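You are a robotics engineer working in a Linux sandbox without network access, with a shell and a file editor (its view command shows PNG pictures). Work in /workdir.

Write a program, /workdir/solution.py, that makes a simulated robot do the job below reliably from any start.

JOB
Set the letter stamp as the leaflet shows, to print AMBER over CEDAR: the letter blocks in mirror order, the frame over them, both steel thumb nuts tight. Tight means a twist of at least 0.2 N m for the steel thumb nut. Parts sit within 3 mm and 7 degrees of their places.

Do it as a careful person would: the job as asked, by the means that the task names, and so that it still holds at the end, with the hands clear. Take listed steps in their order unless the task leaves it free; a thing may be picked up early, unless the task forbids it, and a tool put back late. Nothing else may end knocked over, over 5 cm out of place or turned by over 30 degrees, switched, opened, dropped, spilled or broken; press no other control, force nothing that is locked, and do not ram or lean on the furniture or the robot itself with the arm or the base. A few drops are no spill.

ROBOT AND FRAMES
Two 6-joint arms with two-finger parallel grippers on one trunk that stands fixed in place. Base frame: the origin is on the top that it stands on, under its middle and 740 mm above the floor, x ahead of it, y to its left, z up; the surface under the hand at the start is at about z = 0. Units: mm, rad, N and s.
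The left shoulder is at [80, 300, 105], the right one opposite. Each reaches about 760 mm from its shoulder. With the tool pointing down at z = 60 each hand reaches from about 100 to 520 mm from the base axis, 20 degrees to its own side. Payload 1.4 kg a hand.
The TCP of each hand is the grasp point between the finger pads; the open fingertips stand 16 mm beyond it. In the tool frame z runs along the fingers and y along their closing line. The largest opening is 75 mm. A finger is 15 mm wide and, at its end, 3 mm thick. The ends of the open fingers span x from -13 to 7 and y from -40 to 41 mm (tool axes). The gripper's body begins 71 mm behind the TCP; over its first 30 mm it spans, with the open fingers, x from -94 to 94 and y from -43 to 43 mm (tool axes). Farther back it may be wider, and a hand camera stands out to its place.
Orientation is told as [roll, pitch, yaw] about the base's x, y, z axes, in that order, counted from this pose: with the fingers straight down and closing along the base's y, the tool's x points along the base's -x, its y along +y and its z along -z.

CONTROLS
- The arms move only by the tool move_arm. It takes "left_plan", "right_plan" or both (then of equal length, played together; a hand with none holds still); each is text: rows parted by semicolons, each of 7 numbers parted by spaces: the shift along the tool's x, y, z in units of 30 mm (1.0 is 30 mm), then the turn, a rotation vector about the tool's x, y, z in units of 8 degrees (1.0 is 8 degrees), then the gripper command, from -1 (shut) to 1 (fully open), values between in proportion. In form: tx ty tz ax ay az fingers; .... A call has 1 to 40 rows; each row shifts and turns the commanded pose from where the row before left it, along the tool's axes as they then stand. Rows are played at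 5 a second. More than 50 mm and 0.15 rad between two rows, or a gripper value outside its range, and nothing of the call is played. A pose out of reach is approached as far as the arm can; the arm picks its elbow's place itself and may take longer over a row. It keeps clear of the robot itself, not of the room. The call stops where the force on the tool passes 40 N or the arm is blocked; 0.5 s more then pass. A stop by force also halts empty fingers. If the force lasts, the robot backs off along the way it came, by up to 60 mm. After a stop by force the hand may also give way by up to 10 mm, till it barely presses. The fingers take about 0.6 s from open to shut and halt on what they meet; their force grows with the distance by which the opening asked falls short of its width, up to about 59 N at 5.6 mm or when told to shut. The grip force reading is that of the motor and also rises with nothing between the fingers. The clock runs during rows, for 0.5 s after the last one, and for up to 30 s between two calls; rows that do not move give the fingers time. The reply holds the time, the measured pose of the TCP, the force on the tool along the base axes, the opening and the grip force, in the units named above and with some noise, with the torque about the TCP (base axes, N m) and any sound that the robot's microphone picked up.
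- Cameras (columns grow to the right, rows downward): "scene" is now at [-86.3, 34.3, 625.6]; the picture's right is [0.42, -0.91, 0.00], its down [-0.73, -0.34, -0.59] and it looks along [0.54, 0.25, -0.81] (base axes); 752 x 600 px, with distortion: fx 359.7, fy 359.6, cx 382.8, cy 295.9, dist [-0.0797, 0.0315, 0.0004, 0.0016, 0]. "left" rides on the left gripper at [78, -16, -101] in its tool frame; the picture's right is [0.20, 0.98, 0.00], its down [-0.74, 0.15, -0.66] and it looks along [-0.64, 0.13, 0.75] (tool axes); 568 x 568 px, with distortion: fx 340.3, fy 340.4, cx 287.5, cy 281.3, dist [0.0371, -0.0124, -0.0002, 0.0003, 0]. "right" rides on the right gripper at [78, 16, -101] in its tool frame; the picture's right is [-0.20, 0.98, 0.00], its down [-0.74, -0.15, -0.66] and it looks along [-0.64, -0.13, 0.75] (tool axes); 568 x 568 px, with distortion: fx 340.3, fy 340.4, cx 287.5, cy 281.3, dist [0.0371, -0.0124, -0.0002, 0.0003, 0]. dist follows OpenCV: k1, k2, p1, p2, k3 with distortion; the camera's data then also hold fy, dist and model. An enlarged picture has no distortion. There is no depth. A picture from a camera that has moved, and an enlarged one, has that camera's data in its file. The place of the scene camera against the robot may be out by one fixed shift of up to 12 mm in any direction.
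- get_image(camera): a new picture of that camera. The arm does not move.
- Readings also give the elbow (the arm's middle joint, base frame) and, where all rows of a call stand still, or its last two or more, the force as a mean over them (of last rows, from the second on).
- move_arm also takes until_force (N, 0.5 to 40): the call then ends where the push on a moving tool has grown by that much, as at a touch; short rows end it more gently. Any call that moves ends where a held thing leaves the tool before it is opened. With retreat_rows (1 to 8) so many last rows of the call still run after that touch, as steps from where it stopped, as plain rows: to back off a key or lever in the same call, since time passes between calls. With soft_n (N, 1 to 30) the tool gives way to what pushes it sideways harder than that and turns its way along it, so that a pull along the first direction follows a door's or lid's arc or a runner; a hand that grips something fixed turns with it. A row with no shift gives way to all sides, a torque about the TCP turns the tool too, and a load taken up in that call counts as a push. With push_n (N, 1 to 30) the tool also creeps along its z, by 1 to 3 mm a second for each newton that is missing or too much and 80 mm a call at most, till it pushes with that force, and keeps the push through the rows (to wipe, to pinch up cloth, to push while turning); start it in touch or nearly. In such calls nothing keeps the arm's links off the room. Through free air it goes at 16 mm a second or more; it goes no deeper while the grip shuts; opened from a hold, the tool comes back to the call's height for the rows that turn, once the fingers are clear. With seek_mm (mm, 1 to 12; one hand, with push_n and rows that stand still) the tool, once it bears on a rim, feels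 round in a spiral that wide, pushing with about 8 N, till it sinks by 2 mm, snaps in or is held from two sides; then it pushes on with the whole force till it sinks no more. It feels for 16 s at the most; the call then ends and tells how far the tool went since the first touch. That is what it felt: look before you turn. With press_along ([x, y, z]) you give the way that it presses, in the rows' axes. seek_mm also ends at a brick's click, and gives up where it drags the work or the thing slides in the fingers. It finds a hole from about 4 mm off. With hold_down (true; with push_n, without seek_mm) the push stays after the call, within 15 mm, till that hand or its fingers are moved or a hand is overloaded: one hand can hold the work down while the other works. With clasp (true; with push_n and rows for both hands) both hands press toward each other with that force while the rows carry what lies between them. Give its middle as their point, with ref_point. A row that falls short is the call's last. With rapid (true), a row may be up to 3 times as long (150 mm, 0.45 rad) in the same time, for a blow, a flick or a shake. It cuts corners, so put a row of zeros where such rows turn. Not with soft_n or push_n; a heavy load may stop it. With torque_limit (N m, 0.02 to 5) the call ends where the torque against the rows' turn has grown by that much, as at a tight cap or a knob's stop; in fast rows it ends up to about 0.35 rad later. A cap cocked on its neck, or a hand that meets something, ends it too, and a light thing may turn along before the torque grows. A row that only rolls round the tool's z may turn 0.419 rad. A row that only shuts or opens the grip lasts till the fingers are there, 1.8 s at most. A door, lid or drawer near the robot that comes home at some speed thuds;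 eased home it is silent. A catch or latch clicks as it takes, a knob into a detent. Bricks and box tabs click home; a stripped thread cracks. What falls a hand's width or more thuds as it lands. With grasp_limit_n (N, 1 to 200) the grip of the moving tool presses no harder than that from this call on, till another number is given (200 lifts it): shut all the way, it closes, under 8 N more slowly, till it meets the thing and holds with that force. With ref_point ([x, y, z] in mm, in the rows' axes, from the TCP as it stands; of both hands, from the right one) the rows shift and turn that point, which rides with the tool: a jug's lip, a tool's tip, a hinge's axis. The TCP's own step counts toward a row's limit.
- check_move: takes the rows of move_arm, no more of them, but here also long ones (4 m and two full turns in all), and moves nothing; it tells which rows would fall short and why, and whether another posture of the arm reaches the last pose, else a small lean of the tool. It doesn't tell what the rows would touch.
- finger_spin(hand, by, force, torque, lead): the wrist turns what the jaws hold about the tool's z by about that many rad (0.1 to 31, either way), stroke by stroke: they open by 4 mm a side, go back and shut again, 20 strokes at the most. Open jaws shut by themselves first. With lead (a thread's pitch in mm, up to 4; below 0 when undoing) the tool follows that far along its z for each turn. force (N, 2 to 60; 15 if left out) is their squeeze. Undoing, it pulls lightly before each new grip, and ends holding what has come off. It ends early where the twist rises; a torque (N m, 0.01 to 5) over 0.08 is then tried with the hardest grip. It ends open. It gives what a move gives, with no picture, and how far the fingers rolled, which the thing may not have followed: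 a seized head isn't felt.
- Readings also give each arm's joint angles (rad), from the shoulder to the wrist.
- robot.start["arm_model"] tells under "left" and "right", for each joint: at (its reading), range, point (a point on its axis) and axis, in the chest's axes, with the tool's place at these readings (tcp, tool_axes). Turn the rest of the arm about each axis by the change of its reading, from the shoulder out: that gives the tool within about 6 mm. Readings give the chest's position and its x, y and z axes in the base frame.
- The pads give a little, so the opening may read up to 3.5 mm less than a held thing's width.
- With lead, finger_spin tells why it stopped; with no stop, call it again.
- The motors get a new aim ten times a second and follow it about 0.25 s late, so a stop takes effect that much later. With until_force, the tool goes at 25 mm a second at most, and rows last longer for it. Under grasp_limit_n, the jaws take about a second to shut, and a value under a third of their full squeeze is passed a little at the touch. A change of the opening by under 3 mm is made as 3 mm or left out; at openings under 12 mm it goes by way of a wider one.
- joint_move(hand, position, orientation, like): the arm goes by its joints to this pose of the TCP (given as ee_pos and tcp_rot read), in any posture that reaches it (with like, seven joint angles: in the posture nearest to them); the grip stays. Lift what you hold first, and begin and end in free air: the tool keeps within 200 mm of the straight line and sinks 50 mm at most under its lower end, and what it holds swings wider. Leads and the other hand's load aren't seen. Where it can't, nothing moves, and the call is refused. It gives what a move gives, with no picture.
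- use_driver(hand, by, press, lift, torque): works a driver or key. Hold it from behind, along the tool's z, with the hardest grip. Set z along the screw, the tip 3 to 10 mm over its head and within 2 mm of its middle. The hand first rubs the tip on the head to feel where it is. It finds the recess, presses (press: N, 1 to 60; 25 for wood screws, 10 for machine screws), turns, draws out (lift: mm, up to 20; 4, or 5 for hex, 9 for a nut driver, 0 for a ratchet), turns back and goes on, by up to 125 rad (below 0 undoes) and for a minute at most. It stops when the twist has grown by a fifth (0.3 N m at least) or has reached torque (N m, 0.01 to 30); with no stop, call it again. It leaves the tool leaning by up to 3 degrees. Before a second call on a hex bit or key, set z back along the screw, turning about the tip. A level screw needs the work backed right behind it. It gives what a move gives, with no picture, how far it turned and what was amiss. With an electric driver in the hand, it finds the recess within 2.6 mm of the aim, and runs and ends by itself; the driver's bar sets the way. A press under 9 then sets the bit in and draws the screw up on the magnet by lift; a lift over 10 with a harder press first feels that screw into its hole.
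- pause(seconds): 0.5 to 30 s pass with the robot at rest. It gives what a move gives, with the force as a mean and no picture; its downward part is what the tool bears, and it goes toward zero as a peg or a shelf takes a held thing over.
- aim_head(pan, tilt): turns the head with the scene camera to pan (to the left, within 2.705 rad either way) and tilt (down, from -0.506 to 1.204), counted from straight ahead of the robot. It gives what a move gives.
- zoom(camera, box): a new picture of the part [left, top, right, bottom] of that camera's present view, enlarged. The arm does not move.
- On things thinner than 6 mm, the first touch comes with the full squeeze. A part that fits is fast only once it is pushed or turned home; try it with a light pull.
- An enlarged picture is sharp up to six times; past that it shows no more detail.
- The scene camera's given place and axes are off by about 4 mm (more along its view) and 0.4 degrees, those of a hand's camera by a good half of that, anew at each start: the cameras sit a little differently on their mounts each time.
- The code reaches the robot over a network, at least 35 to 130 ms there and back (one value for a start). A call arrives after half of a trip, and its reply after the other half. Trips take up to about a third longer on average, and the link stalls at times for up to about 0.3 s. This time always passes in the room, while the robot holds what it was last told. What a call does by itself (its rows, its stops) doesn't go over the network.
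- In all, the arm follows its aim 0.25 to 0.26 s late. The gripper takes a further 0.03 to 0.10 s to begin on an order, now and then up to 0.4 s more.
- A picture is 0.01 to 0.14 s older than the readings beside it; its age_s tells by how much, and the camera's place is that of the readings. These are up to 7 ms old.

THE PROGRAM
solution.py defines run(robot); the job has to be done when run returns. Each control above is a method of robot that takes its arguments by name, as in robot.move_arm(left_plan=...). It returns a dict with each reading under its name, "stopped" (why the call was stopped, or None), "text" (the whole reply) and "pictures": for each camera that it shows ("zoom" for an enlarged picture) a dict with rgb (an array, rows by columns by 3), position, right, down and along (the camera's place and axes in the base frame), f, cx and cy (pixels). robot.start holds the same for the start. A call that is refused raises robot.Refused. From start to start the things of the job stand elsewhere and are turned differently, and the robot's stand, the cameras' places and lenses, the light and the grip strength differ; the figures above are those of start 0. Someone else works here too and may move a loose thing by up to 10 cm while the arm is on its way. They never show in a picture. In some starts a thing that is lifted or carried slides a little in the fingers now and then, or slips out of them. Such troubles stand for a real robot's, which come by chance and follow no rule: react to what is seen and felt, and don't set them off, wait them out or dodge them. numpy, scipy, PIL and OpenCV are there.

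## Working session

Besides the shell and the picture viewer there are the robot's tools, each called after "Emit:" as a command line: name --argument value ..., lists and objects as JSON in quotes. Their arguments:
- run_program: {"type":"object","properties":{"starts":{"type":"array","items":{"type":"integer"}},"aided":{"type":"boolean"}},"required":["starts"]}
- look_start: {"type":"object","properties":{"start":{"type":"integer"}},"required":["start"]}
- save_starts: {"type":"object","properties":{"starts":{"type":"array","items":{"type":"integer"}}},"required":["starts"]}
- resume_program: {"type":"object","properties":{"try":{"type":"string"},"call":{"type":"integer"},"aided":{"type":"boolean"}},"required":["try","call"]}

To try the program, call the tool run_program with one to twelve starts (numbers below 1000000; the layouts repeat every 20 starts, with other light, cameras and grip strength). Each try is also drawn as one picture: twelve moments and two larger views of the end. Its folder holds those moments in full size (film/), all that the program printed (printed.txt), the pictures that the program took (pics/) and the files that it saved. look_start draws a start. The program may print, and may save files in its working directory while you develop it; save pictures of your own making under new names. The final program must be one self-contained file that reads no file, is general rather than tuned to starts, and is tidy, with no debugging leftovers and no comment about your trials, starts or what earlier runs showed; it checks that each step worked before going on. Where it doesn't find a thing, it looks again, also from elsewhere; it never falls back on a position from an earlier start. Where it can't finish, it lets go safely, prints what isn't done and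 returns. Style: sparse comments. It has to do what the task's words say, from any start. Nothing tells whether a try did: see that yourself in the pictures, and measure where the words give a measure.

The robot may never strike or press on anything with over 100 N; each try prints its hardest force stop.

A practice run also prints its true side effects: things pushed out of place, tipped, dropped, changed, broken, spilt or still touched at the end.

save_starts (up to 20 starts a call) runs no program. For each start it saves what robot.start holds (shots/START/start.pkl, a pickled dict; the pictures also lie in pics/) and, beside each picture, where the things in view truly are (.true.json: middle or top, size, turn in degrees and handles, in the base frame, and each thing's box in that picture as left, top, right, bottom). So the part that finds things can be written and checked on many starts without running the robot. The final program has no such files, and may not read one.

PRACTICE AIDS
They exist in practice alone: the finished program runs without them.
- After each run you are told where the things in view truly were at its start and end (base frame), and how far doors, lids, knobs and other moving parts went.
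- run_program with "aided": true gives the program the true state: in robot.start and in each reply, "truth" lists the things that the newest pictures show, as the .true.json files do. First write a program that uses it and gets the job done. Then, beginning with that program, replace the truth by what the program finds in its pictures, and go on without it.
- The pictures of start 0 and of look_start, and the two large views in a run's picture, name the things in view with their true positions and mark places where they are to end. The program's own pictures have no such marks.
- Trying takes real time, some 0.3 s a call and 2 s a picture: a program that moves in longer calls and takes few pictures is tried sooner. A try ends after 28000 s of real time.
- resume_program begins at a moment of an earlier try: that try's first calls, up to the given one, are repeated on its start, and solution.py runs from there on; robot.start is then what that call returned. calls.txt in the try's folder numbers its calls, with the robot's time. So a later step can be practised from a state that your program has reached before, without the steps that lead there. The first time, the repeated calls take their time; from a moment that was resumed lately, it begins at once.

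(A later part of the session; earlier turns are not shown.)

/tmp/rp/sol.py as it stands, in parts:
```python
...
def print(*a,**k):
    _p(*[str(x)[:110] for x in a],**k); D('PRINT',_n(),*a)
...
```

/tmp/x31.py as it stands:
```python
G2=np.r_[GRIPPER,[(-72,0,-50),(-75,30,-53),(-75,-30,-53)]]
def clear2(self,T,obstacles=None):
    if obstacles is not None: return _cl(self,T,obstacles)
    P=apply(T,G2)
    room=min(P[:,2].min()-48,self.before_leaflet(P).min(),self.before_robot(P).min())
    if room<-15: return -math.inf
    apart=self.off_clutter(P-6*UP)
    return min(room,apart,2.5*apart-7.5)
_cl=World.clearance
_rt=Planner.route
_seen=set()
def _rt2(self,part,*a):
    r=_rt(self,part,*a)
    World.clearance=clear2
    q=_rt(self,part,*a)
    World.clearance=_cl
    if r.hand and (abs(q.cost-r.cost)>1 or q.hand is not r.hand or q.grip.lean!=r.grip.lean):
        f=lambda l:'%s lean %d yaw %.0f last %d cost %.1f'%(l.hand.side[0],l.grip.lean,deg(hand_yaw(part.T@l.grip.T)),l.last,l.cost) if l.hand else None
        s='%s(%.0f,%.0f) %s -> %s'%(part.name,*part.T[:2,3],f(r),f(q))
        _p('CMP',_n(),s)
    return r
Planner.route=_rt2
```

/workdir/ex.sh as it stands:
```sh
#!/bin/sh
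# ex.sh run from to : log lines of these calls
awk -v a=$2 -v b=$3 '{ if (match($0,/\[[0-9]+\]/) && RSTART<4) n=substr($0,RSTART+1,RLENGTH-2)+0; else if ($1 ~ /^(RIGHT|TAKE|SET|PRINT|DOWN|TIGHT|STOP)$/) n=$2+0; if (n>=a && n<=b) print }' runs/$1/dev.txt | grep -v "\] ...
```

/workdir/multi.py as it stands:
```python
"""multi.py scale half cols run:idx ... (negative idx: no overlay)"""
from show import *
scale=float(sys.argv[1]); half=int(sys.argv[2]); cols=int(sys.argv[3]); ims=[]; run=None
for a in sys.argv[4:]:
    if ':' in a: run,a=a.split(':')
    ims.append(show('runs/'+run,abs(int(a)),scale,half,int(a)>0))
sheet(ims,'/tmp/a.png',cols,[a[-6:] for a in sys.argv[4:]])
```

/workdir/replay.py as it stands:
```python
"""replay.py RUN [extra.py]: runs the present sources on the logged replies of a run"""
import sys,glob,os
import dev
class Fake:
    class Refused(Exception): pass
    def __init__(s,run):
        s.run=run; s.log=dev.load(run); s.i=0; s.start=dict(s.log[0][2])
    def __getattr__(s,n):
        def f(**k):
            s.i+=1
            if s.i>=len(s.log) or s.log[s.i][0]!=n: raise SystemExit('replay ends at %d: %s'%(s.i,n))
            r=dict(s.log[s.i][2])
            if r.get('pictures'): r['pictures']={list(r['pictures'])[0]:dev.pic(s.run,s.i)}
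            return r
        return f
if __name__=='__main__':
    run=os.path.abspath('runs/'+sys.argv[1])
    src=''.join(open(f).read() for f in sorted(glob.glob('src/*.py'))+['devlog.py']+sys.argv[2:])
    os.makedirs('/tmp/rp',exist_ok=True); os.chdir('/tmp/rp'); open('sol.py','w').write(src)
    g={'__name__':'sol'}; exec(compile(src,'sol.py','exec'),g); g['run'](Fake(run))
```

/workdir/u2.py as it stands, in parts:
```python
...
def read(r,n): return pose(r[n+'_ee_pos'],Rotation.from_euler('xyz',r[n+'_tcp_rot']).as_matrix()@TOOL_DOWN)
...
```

```bash
cd /workdir && cat py; sed -i "s#os.makedirs('/tmp/rp',exist_ok=True); os.chdir('/tmp/rp')#d=os.environ.get('RP','/tmp/rp'); os.makedirs(d,exist_ok=True); os.chdir(d)#" replay.py; rm /tmp/replay_063*; time (echo 063_start79 063_start80 063_start83 063_start85 063_start87 063_start78 | tr ' ' '\n' | xargs -P2 -I{} sh -c 'RP=/tmp/rp_{} ./py replay.py {} /tmp/x31.py > /tmp/cmp_{}.txt 2>&1'); tail -n 25 /tmp/cmp_063*
```

```text
#!/bin/sh
cd /workdir; PYTHONPATH=/workdir:$PYTHONPATH exec python "$@"
==> /tmp/cmp_063_start78.txt <==
CMP 11 A(410,74) l lean -7 yaw -90 last 0 cost 18.0 -> r lean -21 yaw -0 last 0 cost 21.2
CMP 13 A(408,75) l lean -7 yaw -90 last 0 cost 16.7 -> r lean -21 yaw -0 last 0 cost 23.9
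CMP 136 E(414,-179) r lean -7 yaw -89 last 1 cost 5.4 -> r lean -14 yaw -89 last 1 cost 6.6
CMP 136 E(413,-137) r lean -7 yaw -89 last 1 cost 5.8 -> r lean 0 yaw -89 last 1 cost 6.0
CMP 139 E(414,-180) r lean -7 yaw -89 last 1 cost 5.4 -> r lean -14 yaw -89 last 1 cost 6.6
CMP 139 E(413,-138) r lean -7 yaw -89 last 1 cost 5.8 -> r lean 0 yaw -89 last 1 cost 6.0
CMP 223 E(413,-137) r lean -7 yaw -89 last 1 cost 5.8 -> r lean 0 yaw -89 last 1 cost 6.1
CMP 292 A(409,74) r lean -21 yaw 0 last 0 cost 18.2 -> r lean -21 yaw 0 last 0 cost 20.9
CMP 441 nut(471,-169) r lean 0 yaw 90 last 1 cost 0.5 -> r lean 7 yaw 90 last 1 cost 1.6
CMP 441 nut(470,-111) r lean 0 yaw 90 last 1 cost 3.4 -> r lean -7 yaw -90 last 1 cost 4.3
Done: the stamp is set and both nuts are tight.
calls 720 pics 282

==> /tmp/cmp_063_start79.txt <==
CMP 13 A(320,150) l lean 7 yaw -92 last 1 cost 4.9 -> l lean 14 yaw -92 last 1 cost 6.1
CMP 13 A(319,108) l lean 7 yaw -92 last 1 cost 4.9 -> l lean 14 yaw -92 last 1 cost 6.1
CMP 58 M(273,76) l lean 0 yaw -93 last 1 cost 2.4 -> l lean -14 yaw -93 last 1 cost 4.2
CMP 83 B(317,76) l lean 0 yaw -93 last 1 cost 2.4 -> l lean 0 yaw -93 last 1 cost 3.6
CMP 112 E(312,-51) r lean 0 yaw 88 last 1 cost 10.1 -> r lean 7 yaw 88 last 1 cost 11.3
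CMP 112 E(311,-94) r lean 0 yaw 88 last 1 cost 10.1 -> r lean 7 yaw 88 last 1 cost 11.3
CMP 115 E(313,-50) r lean 0 yaw 88 last 1 cost 6.0 -> r lean 7 yaw 88 last 1 cost 7.5
CMP 115 E(312,-93) r lean 0 yaw 88 last 1 cost 6.0 -> r lean 7 yaw 88 last 1 cost 7.5
CMP 150 R(268,-8) l lean 0 yaw -92 last 1 cost 7.0 -> l lean 0 yaw -92 last 1 cost 9.5
CMP 150 R(267,-50) r lean 0 yaw 87 last 1 cost 10.2 -> r lean 0 yaw 87 last 1 cost 11.2
CMP 154 R(268,-7) l lean 0 yaw -92 last 1 cost 4.2 -> l lean 0 yaw -92 last 1 cost 6.8
CMP 154 R(266,-50) r lean 0 yaw 87 last 1 cost 13.2 -> r lean 0 yaw 87 last 1 cost 14.2
CMP 198 D(313,-10) l lean 7 yaw -92 last 1 cost 8.0 -> l lean 0 yaw -92 last 0 cost 13.6
CMP 227 E(309,-95) l lean -7 yaw -92 last 1 cost 11.5 -> r lean 14 yaw 88 last 1 cost 20.6
Looking again: something is in the way to the letter E
CMP 275 D(312,-9) l lean 0 yaw -92 last 1 cost 5.8 -> l lean 0 yaw -92 last 1 cost 6.9
CMP 279 D(312,-9) l lean 0 yaw -92 last 1 cost 2.7 -> l lean 0 yaw -92 last 1 cost 3.9
CMP 322 R(266,-49) r lean 0 yaw -2 last 0 cost 26.8 -> r lean 7 yaw -2 last 0 cost 28.2
CMP 325 R(266,-49) r lean 0 yaw -2 last 0 cost 23.8 -> r lean 7 yaw -2 last 0 cost 25.2
CMP 407 frame(372,89) l lean 0 yaw -93 last 1 cost 1.6 -> l lean 8 yaw -93 last 1 cost 3.9
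CMP 409 frame(375,92) l lean 0 yaw -93 last 1 cost 1.6 -> l lean 4 yaw -93 last 1 cost 4.0
CMP 751 nut(366,-88) l lean -21 yaw -90 last 1 cost 4.5 -> r lean 7 yaw 90 last 1 cost 9.7
CMP 836 nut(365,-86) l lean -21 yaw -90 last 1 cost 4.5 -> l lean -21 yaw -90 last 1 cost 9.9
Done: the stamp is set and both nuts are tight.
calls 1169 pics 402

==> /tmp/cmp_063_start80.txt <==
CMP 11 A(399,168) l lean 0 yaw -92 last 1 cost 0.0 -> l lean 7 yaw -92 last 1 cost 0.4
CMP 13 A(397,168) l lean 0 yaw -92 last 1 cost 0.0 -> l lean 7 yaw -92 last 1 cost 0.4
CMP 78 E(388,-85) l lean -14 yaw -91 last 1 cost 9.2 -> l lean -14 yaw -91 last 1 cost 19.1
CMP 78 E(390,-43) l lean -14 yaw -92 last 1 cost 4.2 -> l lean -7 yaw -92 last 1 cost 10.8
CMP 120 D(391,-1) l lean -7 yaw -92 last 1 cost 1.5 -> l lean 0 yaw -92 last 1 cost 1.9
CMP 139 E(388,-85) l lean -21 yaw -91 last 1 cost 4.0 -> l lean -21 yaw -91 last 1 cost 5.3
Looking again: the left hand stopped: stopped in row 11 (left hand): the held thing left the tool; the commanded pose is now 
CMP 430 nut(446,-77) r lean 0 yaw 90 last 1 cost 5.3 -> l lean -21 yaw -60 last 1 cost 8.2
CMP 433 nut(447,-76) r lean 0 yaw 90 last 1 cost 2.4 -> r lean -21 yaw 0 last 1 cost 5.6
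Done: the stamp is set and both nuts are tight.
calls 566 pics 215

==> /tmp/cmp_063_start83.txt <==
CMP 13 R(340,-24) r lean -7 yaw -73 last 1 cost 8.8 -> r lean 7 yaw -73 last 1 cost 10.0
CMP 13 R(328,16) r lean 14 yaw -73 last 1 cost 9.3 -> r lean 7 yaw -73 last 1 cost 9.9
CMP 16 R(343,-24) r lean -7 yaw -73 last 1 cost 5.7 -> r lean -7 yaw -73 last 1 cost 7.1
CMP 54 E(402,-53) r lean -7 yaw 107 last 0 cost 22.6 -> r lean 7 yaw -73 last 1 cost 33.6
CMP 54 E(390,-13) r lean -7 yaw -73 last 1 cost 7.2 -> r lean -14 yaw -73 last 1 cost 9.3
CMP 123 M(302,102) l lean 0 yaw -72 last 0 cost 11.4 -> l lean 7 yaw 18 last 0 cost 12.2
CMP 139 M(300,103) l lean -14 yaw -132 last 1 cost 1.7 -> l lean -14 yaw -132 last 1 cost 3.1
CMP 161 A(331,156) l lean 0 yaw 18 last 0 cost 10.5 -> l lean 7 yaw 18 last 0 cost 12.3
CMP 175 A(331,157) l lean -7 yaw -12 last 1 cost 0.8 -> l lean -14 yaw -12 last 1 cost 2.3
CMP 196 C(357,77) l lean 0 yaw -72 last 0 cost 11.3 -> l lean 0 yaw -72 last 0 cost 14.1
CMP 210 C(357,75) l lean 0 yaw 48 last 1 cost 2.0 -> l lean 0 yaw 48 last 1 cost 4.8
CMP 257 D(369,36) r lean 0 yaw -71 last 1 cost 4.4 -> r lean 0 yaw -71 last 1 cost 7.2
CMP 284 A(317,197) l lean 14 yaw -72 last 0 cost 36.2 -> l lean 14 yaw -72 last 0 cost 50.9
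CMP 287 A(317,197) l lean 14 yaw -72 last 0 cost 33.2 -> l lean 14 yaw -72 last 0 cost 47.9
CMP 303 A(318,198) l lean 7 yaw -42 last 0 cost 18.8 -> l lean 7 yaw -42 last 0 cost 26.6
CMP 319 A(318,198) l lean 0 yaw -42 last 1 cost 6.0 -> l lean 0 yaw -42 last 1 cost 13.9
CMP 342 R(340,-18) r lean 0 yaw -71 last 1 cost 9.0 -> r lean -7 yaw -71 last 1 cost 9.5
CMP 345 R(340,-18) r lean 0 yaw -71 last 1 cost 6.0 -> r lean -7 yaw -71 last 1 cost 6.4
CMP 378 frame(391,151) l lean 4 yaw -72 last 1 cost 1.0 -> l lean 8 yaw -72 last 1 cost 3.4
CMP 380 frame(392,152) l lean 4 yaw -72 last 1 cost 1.0 -> l lean 8 yaw -72 last 1 cost 3.4
CMP 419 nut(447,-16) l lean -21 yaw -60 last 1 cost 4.2 -> l lean -21 yaw -60 last 1 cost 9.3
CMP 541 nut(448,-16) l lean -21 yaw -60 last 1 cost 8.5 -> r lean 14 yaw 150 last 1 cost 13.0
CMP 544 nut(448,-16) l lean -14 yaw -60 last 1 cost 6.9 -> l lean -21 yaw -60 last 1 cost 10.9
Done: the stamp is set and both nuts are tight.
calls 695 pics 263

==> /tmp/cmp_063_start85.txt <==
CMP 13 B(364,67) r lean -7 yaw 96 last 1 cost 6.9 -> r lean -7 yaw 96 last 1 cost 8.6
CMP 13 R(333,-63) r lean 0 yaw 96 last 1 cost 3.6 -> r lean 7 yaw 96 last 1 cost 4.0
CMP 16 R(327,-66) r lean 0 yaw 96 last 1 cost 0.6 -> r lean 7 yaw 96 last 1 cost 1.0
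CMP 36 E(367,-62) r lean 0 yaw 96 last 1 cost 0.9 -> r lean 7 yaw 96 last 1 cost 1.9
CMP 36 E(371,-104) r lean 0 yaw 96 last 1 cost 0.9 -> r lean 7 yaw 96 last 1 cost 1.9
CMP 151 R(323,-70) r lean 0 yaw 96 last 1 cost 0.6 -> r lean 7 yaw 96 last 1 cost 1.0
CMP 200 A(348,143) l lean 0 yaw -26 last 1 cost 0.3 -> l lean -7 yaw -26 last 1 cost 0.5
Done: the stamp is set and both nuts are tight.
calls 729 pics 253

==> /tmp/cmp_063_start87.txt <==
CMP 13 A(389,91) l lean 0 yaw -86 last 1 cost 0.5 -> l lean 7 yaw -86 last 1 cost 0.8
CMP 13 A(386,133) l lean 0 yaw -86 last 1 cost 0.5 -> l lean 7 yaw -86 last 1 cost 0.8
CMP 15 A(374,141) l lean 0 yaw -86 last 1 cost 0.5 -> l lean 7 yaw -86 last 1 cost 0.8
CMP 72 E(392,-114) r lean 0 yaw 95 last 1 cost 5.8 -> r lean 7 yaw 95 last 1 cost 6.1
CMP 91 R(345,-76) r lean 0 yaw 95 last 1 cost 5.8 -> r lean 0 yaw 95 last 1 cost 6.8
CMP 129 E(392,-114) l lean -21 yaw -85 last 1 cost 4.7 -> r lean 7 yaw 95 last 1 cost 6.4
CMP 165 A(375,95) l lean 0 yaw -86 last 1 cost 0.8 -> l lean -7 yaw -86 last 1 cost 0.8
CMP 189 R(345,-76) l lean -14 yaw -85 last 1 cost 5.4 -> r lean 0 yaw 95 last 1 cost 7.0
Looking again: the nut is not where it was
Done: the stamp is set and both nuts are tight.
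calls 568 pics 203
real	8m50.817s
user	15m1.520s
sys	0m6.295s
```

```bash
cd /workdir && ./ex.sh 063_start79 755 894 170 | grep "in_hand\|try\|settled\|DOWN\|TAKE"; ./py multi.py 3 90 3 063_start79:774 776 -776 855 889 891
```

```text
 [759] settled [1.25 -0.01 2.88 0.06 0.01 0.21]
 [763] in_hand nut standing [0.31 0.56 -1.19 -0.01 -0.04 0. ] 0.89 39
 [768] in_hand nut [0.13 0.02 -0.07 0. -0.01 -0. ] 0.95 38
 [770] in_hand nut [0.19 0.02 -0.16 -0. 0.02 -0. ] 0.8 38
 [772] in_hand nut [0.24 0.02 -0.23 -0.02 0.04 0. ] 0.73 38
 [774] in_hand nut [0.3 0.02 -0.3 -0.03 0.07 0.01] 0.84 38
 [774] settled [-0.26 -0.74 0.52 0.13 -0.05 0.25]
 try 775 [-1.0, 1.6, 17.6]
 [776] in_hand nut [0.31 0.02 -0.32 -0.04 0.15 0.01] 0.75 38
 [778] in_hand nut [0.38 0.02 -0.38 -0.05 0.18 0.01] 0.82 38
 [780] in_hand nut [0.42 0.01 -0.42 -0.06 0.23 0.02] 0.79 38
 [782] in_hand nut [0.47 0. -0.5 -0.07 0.2 0.02] 0.78 38
 [782] settled [0. -0.59 0.28 0.13 0. 0.05]
 try 783 [-1.1, -0.8, 23.7]
 [784] in_hand nut [0.48 0.01 -0.54 -0.08 0.21 0.02] 0.74 38
 [786] in_hand nut [0.54 0.01 -0.57 -0.09 0.26 0.02] 0.83 38
 [788] in_hand nut [0.55 0.01 -0.6 -0.09 0.29 0.02] 0.76 38
 [790] in_hand nut [0.57 0.01 -0.63 -0.1 0.3 0.03] 0.75 38
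 [790] settled [0.46 0.02 0.82 -0.07 -0.22 0.09]
 try 791 [-2.6, -2.2, 22.2]
 [792] in_hand nut [0.64 0.02 -0.64 -0.11 0.43 0.03] 0.74 38
 [794] in_hand nut [0.65 0.01 -0.71 -0.12 0.36 0.03] 0.85 38
 [796] in_hand nut [0.7 0.01 -0.76 -0.12 0.36 0.03] 0.77 38
 [798] in_hand nut [0.72 0. -0.79 -0.13 0.39 0.03] 0.77 38
 [800] in_hand nut [0.75 0. -0.81 -0.13 0.43 0.03] 0.8 38
 [802] in_hand nut [0.76 -0. -0.85 -0.14 0.42 0.03] 0.81 38
 [804] in_hand nut [0.78 -0.01 -0.87 -0.15 0.43 0.03] 0.79 38
 [804] settled [0.1 -0.39 0.55 0.19 -0.08 0.22]
 try 805 [-1.0, -0.4, 21.3]
 [806] in_hand nut [0.79 -0.02 -0.92 -0.15 0.39 0.04] 0.76 38
 [808] in_hand nut [0.82 -0.02 -0.96 -0.16 0.37 0.04] 0.8 38
 [810] in_hand nut [0.84 -0.02 -1.01 -0.16 0.31 0.03] 0.83 38
 [812] in_hand nut [0.87 -0.01 -1.04 -0.16 0.34 0.03] 0.75 38
 [812] settled [0.05 -0.59 0.94 -0.05 -0.17 -0.06]
 try 813 [-1.6, -0.5, 22.5]
 [814] in_hand nut [0.89 -0.01 -1.07 -0.16 0.35 0.04] 0.76 38
 [816] in_hand nut [0.91 -0.01 -1.1 -0.18 0.34 0.04] 0.84 38
 [818] in_hand nut [0.93 -0.02 -1.12 -0.18 0.36 0.04] 0.82 38
 [820] in_hand nut [0.94 -0.03 -1.16 -0.19 0.33 0.05] 0.8 38
 [822] in_hand nut [0.96 -0.03 -1.17 -0.2 0.37 0.05] 0.82 38
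 [824] in_hand nut [0.97 -0.03 -1.19 -0.21 0.37 0.05] 0.81 38
 [824] settled [0.55 0.55 0.93 0.24 -0.19 -0.04]
 try 825 [-2.2, 1.9, 23.4]
 [826] in_hand nut [1. -0.03 -1.22 -0.21 0.38 0.05] 0.76 38
DOWN 827 nut slid 1.7
 [831] in_hand nut [1.03 -0.03 -1.3 -0.21 0.24 0.05] 0.98 38
TAKE 836 nut left lean 21
 [840] settled [-0.77 -0.03 0.05 0.15 0.05 0.12]
 [844] in_hand nut standing [0.7 0.51 -1.36 0. -0.04 -0. ] 0.91 37
 [849] in_hand nut [0.11 0. -0.04 0.01 0.04 -0. ] 0.9 37
 [851] in_hand nut [0.19 0.02 -0.12 0.02 0.09 -0.01] 0.82 37
 [853] in_hand nut [0.28 0.06 -0.17 0.02 0.22 -0.01] 0.78 38
 [855] in_hand nut [0.32 0.08 -0.25 0.02 0.24 -0.01] 0.87 38
 [855] settled [0.74 0.32 -1.2 0.22 0.1 0.16]
 try 856 [-2.5, -1.0, 25.3]
 [857] in_hand nut [0.4 0.11 -0.31 0.02 0.29 -0.01] 0.74 38
 [859] in_hand nut [0.43 0.11 -0.38 -0. 0.3 -0.01] 0.78 38
 [861] in_hand nut [0.47 0.11 -0.44 -0.01 0.27 -0. ] 0.83 38
 [863] in_hand nut [0.5 0.1 -0.5 -0.03 0.28 0. ] 0.85 38
 [863] settled [-0.19 0.63 -1.14 0.06 -0.12 -0.05]
 try 864 [-1.0, 0.9, 23.8]
 [865] in_hand nut [0.55 0.12 -0.55 -0.04 0.32 0.01] 0.76 38
 [867] in_hand nut [0.57 0.11 -0.61 -0.06 0.28 0.01] 0.83 38
 [867] settled [0.06 -0.14 -0. 0.06 0.02 0.19]
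 try 868 [-1.9, -0.3, 23.3]
 [869] in_hand nut [0.6 0.13 -0.65 -0.06 0.3 0.02] 0.79 39
 [871] in_hand nut [0.64 0.11 -0.71 -0.08 0.28 0.02] 0.79 38
 [871] settled [-0.27 0.07 1.03 -0.15 0.09 -0.16]
 try 872 [-1.1, -0.7, 22.6]
 [873] in_hand nut [0.66 0.09 -0.76 -0.1 0.26 0.03] 0.88 38
 [875] in_hand nut [0.68 0.08 -0.8 -0.11 0.28 0.04] 0.82 38
 [877] in_hand nut [0.72 0.09 -0.82 -0.11 0.34 0.04] 0.83 38
 [879] in_hand nut [0.73 0.07 -0.84 -0.13 0.36 0.04] 0.88 38
 [881] in_hand nut [0.75 0.08 -0.88 -0.13 0.34 0.04] 0.79 38
 [883] in_hand nut [0.77 0.08 -0.91 -0.14 0.33 0.05] 0.8 38
 [883] settled [0.04 -0.67 -0.07 -0.05 -0.12 -0.12]
 try 884 [-2.0, 1.3, 25.9]
 [885] in_hand nut [0.78 0.09 -0.95 -0.15 0.29 0.05] 0.84 38
 [887] in_hand nut [0.8 0.11 -0.98 -0.15 0.28 0.05] 0.77 38
 [889] in_hand nut [0.84 0.11 -0.99 -0.16 0.34 0.05] 0.81 38
 [889] settled [-0.11 -0.67 0.45 -0.09 -0.16 0.03]
 try 890 [-0.1, 1.5, -2.8]
 [891] in_hand nut [0.82 0.09 -0.95 -0.16 0.84 0.05] 0.96 38
```

```bash
cd /workdir && ./py - <<'E'
import glob,re,numpy as np
rows=[]
for d in sorted(glob.glob('runs/04[7-9]*')+glob.glob('runs/05[01]*')+glob.glob('runs/063*')):
    t=open(d+'/dev.txt').read()
    for m in re.finditer(r'TAKE \d+ nut (\w+) lean (\d+)\n(.*?)(?=\nTAKE|\nSET|\nPRINT|\nDOWN)',t,re.S):
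        ih=re.findall(r'in_hand nut (standing)? ?\[(.*?)\] ([\d.]+)',m[3])
        if len(ih)<3: continue
        pre=m[3].split('   try')[0]; ih=re.findall(r'in_hand nut (standing)? ?\[(.*?)\] ([\d.]+)',pre)
        a=np.array(ih[0][1].split(),float); b=np.array(ih[-1][1].split(),float)
        f=re.findall(r'try \d+ \[(.*?)\]',m[3])
        rows.append((int(m[2]),d[-2:],a[[0,1,2]],b[[0,1,2,4]],len(ih)-1,ih[-1][2],len(f),[x.split(', ')[2] for x in f][:2]))
for r in sorted(rows,key=lambda r:r[0]): print(*r)
E
```

```text
0 50 [-0.2  -0.02  0.02] [ 0.56 -0.12  0.62  5.24] 4 0.91 1 ['4.0']
0 52 [-1.57  0.37 -0.07] [ 0.99 -0.13 -0.9   2.56] 3 0.83 2 ['23.9', '9.3']
0 53 [ 0.03 -0.22 -0.06] [-0.11  0.08  0.03  1.33] 3 0.79 1 ['2.5']
0 56 [-0.85 -0.46 -0.05] [ 0.17 -0.05 -0.24  0.18] 2 0.79 1 ['2.0']
0 58 [-0.37 -0.41  0.04] [ 0.15 -0.01  0.09  1.02] 2 0.9 1 ['0.6']
0 60 [ 0.28 -0.07  0.04] [-0.13 -0.02  0.48  1.15] 2 0.8 2 ['15.5', '4.1']
0 62 [-0.22 -0.36 -0.03] [ 0.3   0.18 -0.31  0.36] 4 0.76 1 ['0.4']
0 64 [-0.3  -0.09 -0.02] [-0.04  0.01  0.27  0.84] 3 0.85 1 ['6.4']
0 64 [-0.57 -0.09  0.02] [-0.12  0.02  0.32  0.79] 3 0.78 1 ['6.0']
0 65 [-0.02 -0.11  0.05] [ 0.64 -0.    0.29 -0.18] 2 0.8 1 ['2.7']
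0 67 [-0.73 -0.05  0.03] [0.26 0.08 0.01 1.09] 4 0.88 1 ['2.5']
0 70 [-1.44 -0.3  -0.02] [ 0.07 -0.01  0.44  2.2 ] 5 0.81 1 ['3.0']
0 74 [-0.7  -0.22  0.03] [0.18 0.08 0.26 1.43] 3 0.89 1 ['5.8']
0 76 [-0.66 -0.06  0.02] [-0.03 -0.09  0.37  1.67] 3 0.9 1 ['2.1']
0 77 [-0.33 -0.27  0.05] [ 0.27 -0.03  0.16  1.47] 5 0.78 1 ['0.3']
0 78 [ 0.03 -0.15 -0.04] [-0.05 -0.05  0.18  1.3 ] 2 0.82 1 ['2.9']
0 80 [-0.41  0.16  0.03] [ 0.38 -0.06 -0.22  1.16] 4 0.81 1 ['0.3']
0 80 [ 0.3  -0.16  0.02] [ 0.   -0.    0.28  1.71] 3 0.87 1 ['5.4']
0 81 [-0.06 -0.38 -0.07] [ 0.07 -0.03 -0.08  1.18] 2 0.83 1 ['2.6']
0 82 [-0.06 -0.32  0.05] [ 0.01 -0.09  0.43  1.4 ] 2 0.83 1 ['0.6']
0 86 [ 0.09  0.45 -0.06] [ 0.02 -0.01  0.21  1.51] 3 0.9 1 ['1.6']
0 87 [-0.47 -0.14 -0.06] [-0.04 -0.02  0.39  1.99] 4 0.83 1 ['7.6']
0 87 [-0.9  -0.12  0.05] [ 0.12 -0.03  0.07  0.77] 3 0.91 1 ['1.5']
7 49 [-1.73  0.31 -0.13] [0.14 0.07 0.06 0.64] 2 0.85 1 ['4.3']
7 50 [-0.11 -0.22 -0.44] [ 0.83  0.08 -0.44  3.35] 2 0.8 1 ['6.8']
7 51 [ 0.02 -0.25 -0.42] [0.04 0.08 0.24 0.35] 4 0.69 1 ['0.6']
7 51 [-0.08 -0.04 -0.4 ] [ 0.   -0.06  0.8   3.37] 3 0.8 1 ['4.7']
7 52 [-0.66 -0.55 -0.13] [ 2.71  0.23 -3.29  2.02] 5 0.77 1 ['0.7']
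7 53 [ 0.23 -0.07  0.03] [-0.07 -0.03  0.44  1.88] 3 0.83 1 ['3.7']
7 55 [-0.87 -0.29 -0.25] [0.13 0.02 0.12 0.63] 2 0.87 1 ['1.0']
7 56 [ 0.76 -0.32 -0.07] [ 0.08 -0.07  0.34  1.27] 5 0.96 6 ['4.1', '16.2']
7 56 [-0.24 -0.5  -0.01] [ 0.29 -0.05 -0.18  0.73] 3 0.91 1 ['-0.4']
7 57 [ 0.75 -0.27 -0.35] [ 0.35  0.   -0.18  0.8 ] 3 0.88 1 ['0.3']
7 57 [-1.74 -0.26 -0.17] [ 0.18  0.   -0.13  0.28] 3 0.84 1 ['8.1']
7 58 [-0.93 -0.28 -0.18] [ 0.12 -0.08  0.31  1.46] 4 0.95 1 ['1.3']
7 60 [-0.58  0.45 -0.51] [ 1.73 -0.01 -1.64  2.54] 4 0.76 1 ['9.6']
7 72 [ 0.49 -0.61 -0.36] [0.38 0.28 6.31 1.71] 6 0.78 0 []
7 72 [ 0.2  -0.58 -0.38] [ 1.22  0.09 -1.34  1.62] 2 0.77 1 ['1.4']
7 73 [-0.84 -0.18  0.28] [0.08 0.   0.16 1.  ] 2 0.73 1 ['3.6']
7 73 [-0.46 -0.09 -0.06] [ 0.35 -0.08  0.48  3.39] 4 0.81 1 ['1.7']
7 66 [-0.42  0.35  0.07] [ 0.02 -0.03  0.19  0.77] 2 0.9 1 ['2.0']
7 66 [ 0.08  0.53 -0.44] [ 1.93 -0.15 -2.16  1.56] 4 0.81 1 ['-0.1']
7 68 [-0.32  0.32  0.38] [0.01 0.02 0.19 0.87] 2 0.93 1 ['8.1']
7 69 [-0.51  0.37  0.38] [0.14 0.08 0.21 1.26] 5 0.94 1 ['4.8']
7 70 [-1.5  -0.34 -0.23] [ 1.33  0.05 -1.02  3.71] 3 0.81 1 ['5.6']
7 71 [-0.59 -0.21  0.33] [-0.76 -0.12  1.66  1.48] 5 0.75 1 ['1.0']
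7 76 [-2.43 -0.27 -0.07] [ 0.2  -0.   -0.04  0.68] 5 0.92 1 ['1.3']
7 77 [-0.36 -0.3  -0.31] [ 0.31  0.   -0.34  0.2 ] 4 0.85 1 ['3.3']
7 78 [ 0.21 -0.16 -0.03] [ 0.48 -0.14 -0.22  1.21] 7 0.83 2 ['15.2', '0.6']
7 81 [-0.73 -0.24  0.28] [0.13 0.02 0.35 1.51] 2 0.78 1 ['4.0']
7 84 [-0.12 -0.43 -0.43] [ 0.35 -0.02  0.11  0.89] 3 0.8 1 ['1.3']
7 84 [-1.79 -0.47 -0.26] [ 0.4  -0.08 -0.47  0.71] 5 0.7 1 ['0.0']
7 85 [-0.98 -0.18 -0.15] [ 2.09 -0.01 -2.8   1.53] 4 0.78 1 ['4.8']
7 86 [-0.51  0.44 -0.22] [-0.06 -0.04  0.34  1.  ] 4 0.89 1 ['3.7']
7 88 [-0.09  0.43  0.37] [-0.04 -0.06  0.18  0.55] 2 0.92 1 ['1.6']
14 54 [-0.17  0.13 -0.62] [0.06 0.06 0.27 0.89] 3 1.0 1 ['7.0']
14 54 [-0.63  0.11  0.86] [-0.05  0.03  0.32  0.92] 2 0.94 1 ['4.4']
14 55 [-0.29  0.36  0.08] [-0.02 -0.01  0.13  0.32] 3 0.98 1 ['4.2']
14 59 [-0.89  0.32  0.9 ] [-0.01 -0.03  0.22  0.97] 5 0.97 1 ['5.3']
14 72 [-0.88  0.25 -0.45] [-0.03  0.03  0.14  0.45] 2 0.94 1 ['5.2']
14 75 [ 0.41  0.32 -0.06] [-0.02 -0.01  0.25  0.73] 2 0.98 1 ['3.2']
14 63 [ 0.41  0.19 -0.76] [0.   0.04 0.35 1.02] 4 0.81 1 ['4.7']
14 65 [ 0.1   0.23 -0.  ] [0.03 0.02 0.25 0.93] 2 0.95 1 ['2.9']
14 71 [ 0.94  0.28 -0.93] [0.2  0.   0.06 1.2 ] 4 0.9 1 ['4.9']
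14 74 [-0.59  0.44  0.13] [ 0.09  0.06 -0.03  0.39] 3 0.92 1 ['6.8']
14 79 [ 0.24  0.5  -0.76] [ 0.3  -0.06 -0.29  0.36] 4 0.88 1 ['5.6']
14 83 [ 0.21  0.22 -0.73] [-0.11 -0.01  0.41  0.82] 4 0.87 1 ['3.9']
14 83 [ 0.15  0.18 -0.72] [-0.07  0.01  0.32  0.74] 2 0.84 1 ['9.1']
14 85 [-0.57  0.33  0.84] [-0.06 -0.01  0.14  0.52] 3 0.98 1 ['1.8']
21 49 [-0.13  0.29  0.07] [-0.06  0.01  0.2   0.41] 3 0.98 1 ['6.4']
21 59 [ 0.12  0.35 -0.01] [0.01 0.   0.25 0.98] 2 0.95 1 ['9.2']
21 75 [-1.5   0.54  1.56] [ 0.04  0.02 -0.11  0.13] 4 0.97 1 ['2.7']
21 62 [-0.53  0.    0.25] [-0.33 -0.04  0.4   0.99] 8 0.95 1 ['2.3']
21 63 [ 0.58  0.12 -1.19] [0.   0.03 0.39 0.51] 3 0.87 1 ['10.8']
21 67 [ 0.17  0.13 -1.05] [-0.17  0.06  0.54  1.04] 4 0.9 1 ['5.0']
21 68 [-0.42  0.21  0.18] [0.   0.02 0.24 0.8 ] 3 0.99 1 ['6.8']
21 69 [-0.5   0.26  0.2 ] [-0.02  0.04  0.19  0.59] 2 0.95 1 ['8.0']
21 79 [ 0.31  0.56 -1.19] [ 0.3   0.02 -0.3   0.07] 4 0.84 6 ['17.6', '23.7']
21 79 [ 0.7   0.51 -1.36] [ 0.32  0.08 -0.25  0.24] 4 0.87 6 ['25.3', '23.8']
21 82 [-1.1  -0.31  1.44] [ 0.01  0.   -0.04  0.27] 2 0.88 1 ['3.1']
21 88 [-0.65  0.31  0.25] [-0.08  0.03  0.3   0.71] 4 0.92 1 ['5.3']
```

View /tmp/a.png

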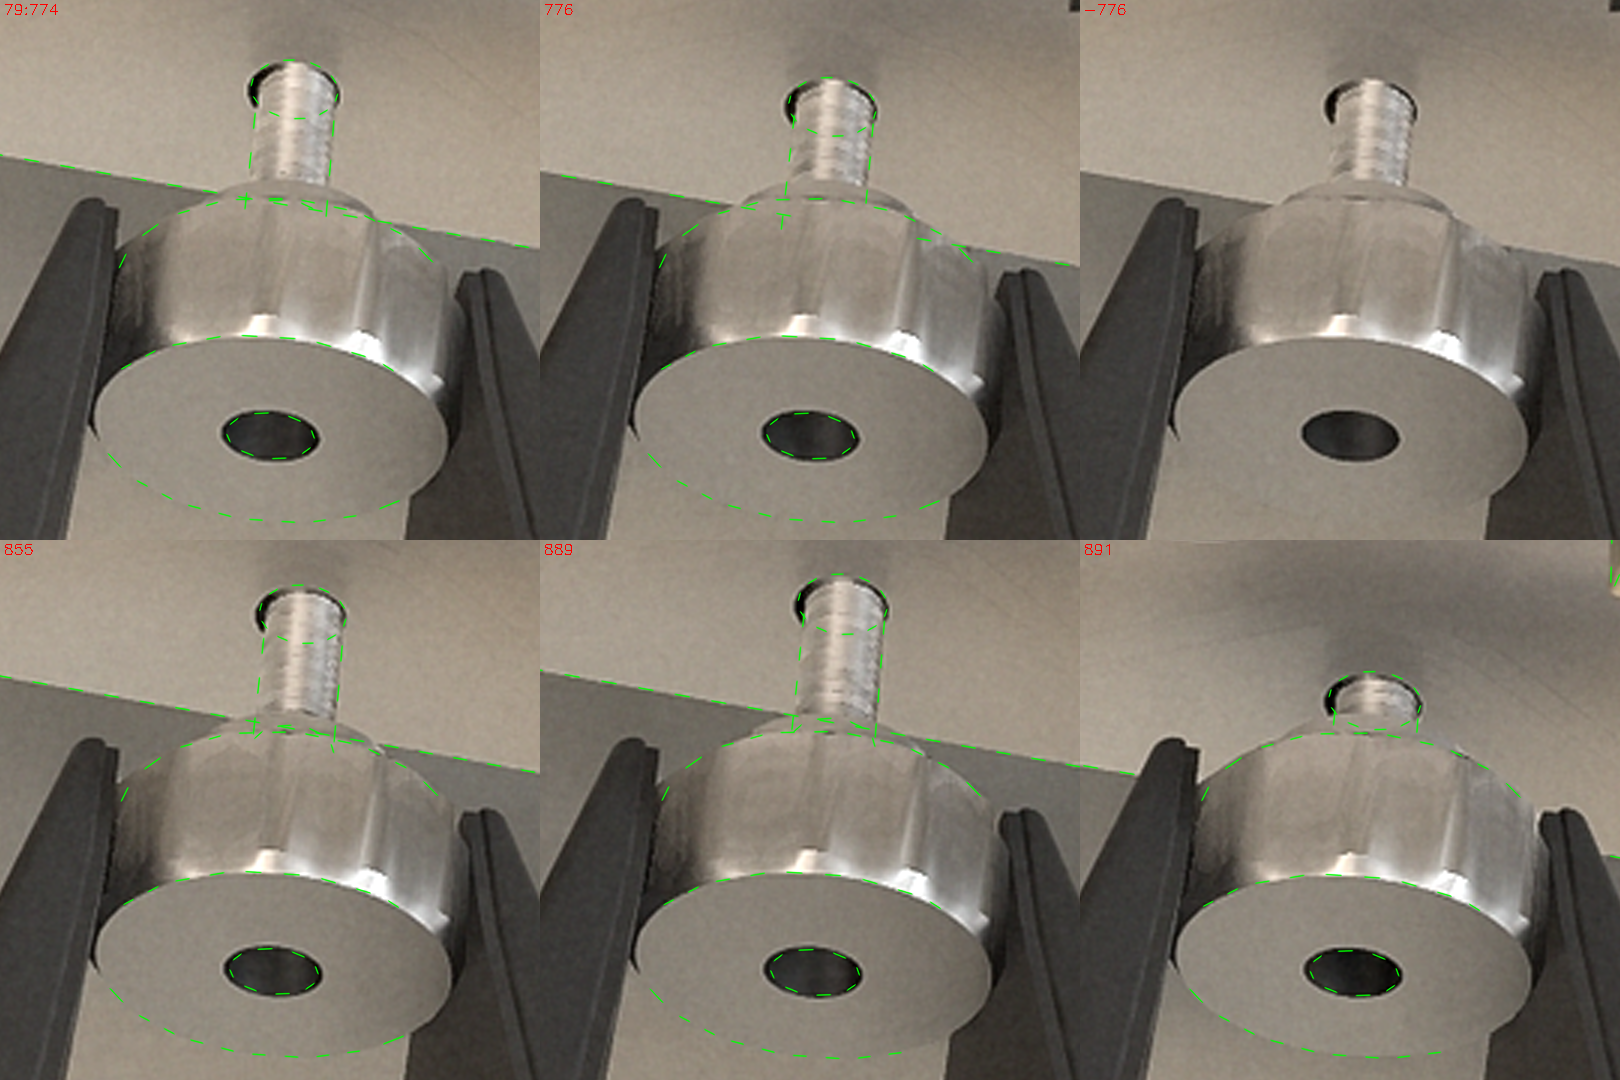

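```bash
cd /workdir && cat src/b_vision.py | sed -n 100,353p
```

```text
        cv2.polylines(self.free, [hull], True, 0, max(1, int(2 * grow)))


def box_corners(lo, hi):
    return np.array([[x, y, z] for x in (lo[0], hi[0]) for y in (lo[1], hi[1]) for z in (lo[2], hi[2])], float)


def loop(points):
    return [(points[i - 1], points[i]) for i in range(len(points))]


def rectangle(x, y, half_x, half_y, z):
    return loop([(x - half_x, y - half_y, z), (x + half_x, y - half_y, z),
                 (x + half_x, y + half_y, z), (x - half_x, y + half_y, z)])


def circle(x, y, r, z, n=16):
    r *= 1 / math.cos(math.pi / n)
    return loop([(x + r * math.cos(a), y + r * math.sin(a), z) for a in np.arange(n) * 2 * math.pi / n])


def uprights(half_x, half_y, z0, z1):
    return [((x, y, z0), (x, y, z1)) for x in (-half_x, half_x) for y in (-half_y, half_y)]


def grid(xs, ys, z, sign):
    return [(x, y, z, sign) for x in xs for y in ys]


class Shape:
    """A part as straight edges, upright cylinders (x, y, r, z0, z1), boxes that hide things, and spots
    (x, y, z, sign) that do or don't have the colour of what it stands on."""

    def __init__(self, edges=(), boxes=(), posts=(), spots=(), frames=None):
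        self.edges = np.array(edges, float).reshape(-1, 2, 3)
        self.boxes = np.array(boxes, float).reshape(-1, 2, 3)
        self.posts = np.array(posts, float).reshape(-1, 5)
        self.spots = np.array(spots, float).reshape(-1, 4)
        self.frames = np.array([np.eye(4)] * len(self.boxes) if frames is None else frames).reshape(-1, 4, 4)
        self.rough, self.top = self, self.edges[..., 2].max(initial=0)

    @staticmethod
    def joined(members):
        edges, boxes, posts, spots, frames = [], [], [], [], []
        for shape, T in ((shape.rough, T) for shape, T in members):
            edges += list(apply(T, shape.edges))
            boxes += list(shape.boxes)
            frames += list(shape.frames @ inv(T))
            spots += [(*apply(T, s[:3]), s[3]) for s in shape.spots]
            for x, y, r, z0, z1 in shape.posts:
                a, b = apply(T, [(x, y, z0), (x, y, z1)])
                if b[2] - a[2] > .9 * (z1 - z0):
                    posts.append((a[0], a[1], r, a[2], b[2]))
        return Shape(edges, boxes, posts, spots, frames)

    def hides(self, P, eye):
        """Which of the points P are hidden from the eye."""
        both = np.vstack([P, eye]) @ self.frames[:, :3, :3].transpose(0, 2, 1) + self.frames[:, None, :3, 3]
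        P, d = both[:, :-1], both[:, -1:] - both[:, :-1]
        d = np.where(np.abs(d) < 1e-9, 1e-9, d)
        a, b = (self.boxes[:, :1] + .05 - P) / d, (self.boxes[:, 1:] - .05 - P) / d
        near, far = np.minimum(a, b).max(2), np.maximum(a, b).min(2)
        return ((far > np.maximum(near, 0)) & (near < 1)).any(0)

    def distance(self, P):
        """How near the points P come to the boxes; below 0 they are in them."""
        P = P @ self.frames[:, :3, :3].transpose(0, 2, 1) + self.frames[:, None, :3, 3]
        beyond = np.maximum(self.boxes[:, :1] - P, P - self.boxes[:, 1:])
        return (np.linalg.norm(np.maximum(beyond, 0), axis=2) + np.minimum(beyond.max(2), 0)).min(initial=99)

    def outline(self, eye):
        edges = [self.edges]
        for x, y, r, z0, z1 in self.posts:
            toward = math.atan2(eye[1] - y, eye[0] - x)
            spread = math.acos(min(1., r / max(r, math.hypot(eye[0] - x, eye[1] - y))))
            arc = [(x + r * math.cos(a), y + r * math.sin(a)) for a in toward + np.linspace(-spread, spread, 9)]
            edges.append([((*p, z0), (*p, z1)) for p in (arc[0], arc[-1])])
            edges.append([((*a, z0), (*b, z0)) for a, b in zip(arc, arc[1:])])
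        return np.concatenate(edges)

    def visible(self, P, view, T, others):
        W, eye = apply(T, P), view.T[:3, 3]
        keep = view.shows(view.project(W), 4) & (view.local(W)[:, 2] > 20)
        keep[keep] = ~self.hides(P[keep], apply(inv(T), eye))
        if others is not None:
            keep[keep] = ~others.hides(W[keep], eye)
        return keep

    def marks(self, view, T, others=None, spacing=12):
        """Short visible pieces of the edges: their middles and half-lengths, in the part's axes."""
        edges = self.outline(apply(inv(T), view.T[:3, 3]))
        ends = view.project(apply(T, edges))
        length = np.linalg.norm(ends[:, 1] - ends[:, 0], axis=1)
        count = np.clip(np.rint(length / spacing), 1, 60).astype(int) * (length > 3)
        which = np.repeat(np.arange(len(edges)), count)
        step = (edges[which, 1] - edges[which, 0]) / count[which, None]
        rank = np.arange(len(which)) - np.repeat(np.cumsum(count) - count, count)
        P = edges[which, 0] + step * (rank + .5)[:, None]
        keep = self.visible(P, view, T, others)
        return P[keep], step[keep] * .4

    def seen_spots(self, view, T, others=None):
        spots = self.spots[self.visible(self.spots[:, :3], view, T, others)]
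        return view.project(apply(T, spots[:, :3])), spots[:, 3]

    def match(self, view, T, colour, others=None):
        """The share of the spots that have the colour expected."""
        uv, sign = self.seen_spots(view, T, others)
        return float((sign * view.sample(view.colour(colour), uv)).mean() + 1) / 2 if len(uv) else 0.

    def stands_out(self, view, T):
        """How much more the picture differs from the ground just inside the silhouette than just outside, up to 1."""
        hull = cv2.convexHull(view.project(apply(T, self.edges.reshape(-1, 3))).astype(np.float32))[:, 0]
        hull = np.r_[hull, hull[:1]]
        way = np.r_[0, np.linalg.norm(np.diff(hull, axis=0), axis=1).cumsum()]
        ring = np.stack([np.interp(np.linspace(0, way[-1], 48, False), way, side) for side in hull.T], 1)
        uv = ring.mean(0) + (ring - ring.mean(0)) * np.array([.6, .85, 1.15, 1.35])[:, None, None]
        tone, shown = view.sample(view.tone, uv), view.shows(uv)
        if min(shown[:2].mean(), shown[2:].mean()) < .4:
            return 0.
        d = tone - np.median(tone[2:][shown[2:]], axis=0)
        light = d.mean(2)
        tint = np.linalg.norm(d - light[..., None], axis=2)
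        differs = np.clip(np.max([tint / .1, light / .2, -light / .5], 0) - .6, 0, 1)
        return float(differs[:2][shown[:2]].mean() - differs[2:][shown[2:]].mean())


def edge_profiles(view, W, half, reach):
    """Edge strength across each piece, and how its place across changes with a shift of the piece."""
    uv = view.project(W)
    along = view.project(W + half) - uv
    across = along[:, ::-1] * [1, -1] / np.maximum(np.linalg.norm(along, axis=1, keepdims=True), 1e-6)
    step = .5 if reach <= 8 else 1.
    offsets = np.arange(-reach - step, reach + step + .01, step)
    grid = (uv[:, None, None] + across[:, None, None] * offsets[None, :, None, None]
            + along[:, None, None] * np.linspace(-1, 1, 5)[None, None, :, None])
    line = view.sample(view.tone, grid).mean(2)
    strength = np.linalg.norm(line[:, 2:] - line[:, :-2], axis=2) / (2 * step)
    strength *= view.shows(grid[:, 1:-1, 2])
    slope = np.stack([((view.project(W + e) - uv) * across).sum(1) for e in np.eye(3) * .1], 1) * 10
    return offsets[1:-1], strength, slope


def edge_peaks(offsets, strength):
    """The few strongest edges on each profile: places and weights."""
    a, b, c = strength[:, :-2], strength[:, 1:-1], strength[:, 2:]
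    height = np.where((b > a) & (b >= c) & (a > 0) & (c > 0), b, 0)
    place = offsets[1:-1] + (offsets[1] - offsets[0]) * .5 * (a - c) / np.minimum(a - 2 * b + c, -1e-9)
    best = np.argsort(-height, axis=1)[:, :6]
    height, place = np.take_along_axis(height, best, 1), np.take_along_axis(place, best, 1)
    weight = height ** 2 / (height ** 2 + .03 ** 2) * np.sqrt(height / (height[:, :1] + 1e-9))
    return np.where(height > 0, place, 0), weight


class Fit:
    def __init__(self, T, support, count, information):
        self.T, self.support, self.count, self.information, self.pull = T, support, count, information, None


def doubt(spread, T=np.eye(4)):
    """The covariance of a nudge, from its spread along and about the axes of T (mm and rad)."""
    axes = np.kron(np.eye(2), T[:3, :3])
    return axes @ np.diag(np.square(spread)) @ axes.T


def fit_edges(shape, T, views, covariance, reach, others=None, prior=None, spacing=12):
    """Moves a part from the pose T till its edges lie on those in the pictures, searching reach mm wide."""
    prior = T if prior is None else prior
    stiffness = np.linalg.inv(covariance)
    support, count, H = 0., 0, np.zeros((6, 6))
    for width in (reach, reach * .55, reach * .3, reach * .15, 0):
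        rows, places, weights, widths = [], [], [], []
        for view in views:
            P, half = shape.marks(view, T, others, spacing)
            if len(P) < 3:
                continue
            W = apply(T, P)
            pixels = max(3., min(60., width * view.f[0] / np.median(view.local(W)[:, 2])))
            offsets, strength, slope = edge_profiles(view, W, half @ T[:3, :3].T, math.ceil(pixels) + 1)
            place, weight = edge_peaks(offsets, strength)
            rows.append(np.c_[slope, np.cross(W - T[:3, 3], slope)])
            places.append(place)
            weights.append(weight)
            widths.append(np.full(len(P), pixels))
        if not rows:
            return Fit(T, 0., 0, H)
        J, place, weight, widths = (np.concatenate(a) for a in (rows, places, weights, widths))
        start, d = gap(T, prior), np.zeros(6)
        for scale in (.55, .5, .45, .4, .35, .3, .3, .3):
            sigma = widths * scale
            miss = place - (J @ d)[:, None]
            vote = weight * np.exp(-.5 * (miss / sigma[:, None]) ** 2)
            total = vote.sum(1)
            trust = total / (total + .15) / sigma ** 2 / 4
            H = (J * trust[:, None]).T @ J
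            pull = J.T @ (trust * (vote * miss).sum(1) / (total + 1e-9))
            d += np.linalg.solve(H + stiffness, pull - stiffness @ (start + d))
        T = nudged(T, d)
        support, count = float(np.minimum(vote.max(1) * 2, 1).mean()), len(J)
    return Fit(T, support, count, H)


def edge_maps(view, slack):
    """For eight directions: how much of an edge lies within some pixels, above the local average."""
    if slack not in view.maps:
        tone = cv2.GaussianBlur(view.tone, (0, 0), .8)
        gx, gy = (cv2.Sobel(tone, cv2.CV_32F, *o, scale=1 / 8) for o in ((1, 0), (0, 1)))
        xx, xy, yy = (gx * gx).sum(2), (gx * gy).sum(2), (gy * gy).sum(2)
        clear = cv2.erode(view.free, np.ones((3, 3), np.uint8))
        disc = cv2.getStructuringElement(cv2.MORPH_ELLIPSE, (2 * slack + 1,) * 2)
        view.maps[slack] = []
        for a in np.arange(8) * math.pi / 8:
            c, s = math.cos(a), math.sin(a)
            power = xx * c * c + 2 * xy * c * s + yy * s * s
            edge = power / (power + .025 ** 2) * (power / (xx + yy + 1e-12)) ** 4 * clear
            edge = cv2.blur(cv2.dilate(edge, disc), (slack + 1, slack + 1))
            view.maps[slack].append((edge - .7 * cv2.blur(edge, (41, 41))) * view.free)
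    return view.maps[slack]


def variants(T, yaws, lifts=(0,)):
    return [nudged(T, np.array([0, 0, lift, 0, 0, yaw])) for yaw in yaws for lift in lifts]


def search_edges(shape, poses, view, span, others=None, colour=None, slack=3, keep=4, each=2):
    """The likeliest poses of a part within span mm of those given, best first."""
    maps, found = list(edge_maps(view, slack)), []
    if colour:
        maps.append(cv2.blur(view.colour(colour), (5, 5)) * view.free)
    n = max(2, int(min(220, span * view.f[0] / max(50., view.local(poses[0][:3, 3])[2]))))
    maps = [cv2.copyMakeBorder(m, n, n, n, n, cv2.BORDER_CONSTANT, value=0) for m in maps]
    for U in poses:
        P, half = shape.marks(view, U, others, 9)
        if len(P) < 8:
            continue
        uv = view.project(apply(U, P))
        along = view.project(apply(U, P + half)) - uv
        kind = np.rint(np.arctan2(along[:, 0], -along[:, 1]) / (math.pi / 8)).astype(int) % 8
        terms = [(maps[k], p, 1 / len(P)) for p, k in zip(uv, kind)]
        if colour:
            spots, signs = shape.seen_spots(view, U, others)
            terms += [(maps[8], p, .4 * sign / len(signs)) for p, sign in zip(spots, signs)]
        score = np.zeros((2 * n + 1, 2 * n + 1), np.float32)
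        for image, p, weight in terms:
            u, v = np.rint(p).astype(int)
            score = cv2.scaleAdd(image[v:v + 2 * n + 1, u:u + 2 * n + 1], weight, score)
        middle, eye = uv.mean(0), view.T[:3, 3]
        for _ in range(each):
            _, best, _, (u, v) = cv2.minMaxLoc(score)
            cv2.circle(score, (u, v), 4 * slack, -1e3, -1)
            a, b = (np.r_[(m - view.c) / view.f, 1] for m in (middle, middle + (u - n, v - n)))
            R = turn(view.T[:3, :3] @ np.cross(a, b) / norm(a) / norm(b))
            found.append((best, pose(eye + R @ (U[:3, 3] - eye), R @ U[:3, :3])))
    return [T for _, T in sorted(found, key=lambda f: -f[0])[:keep]]
```

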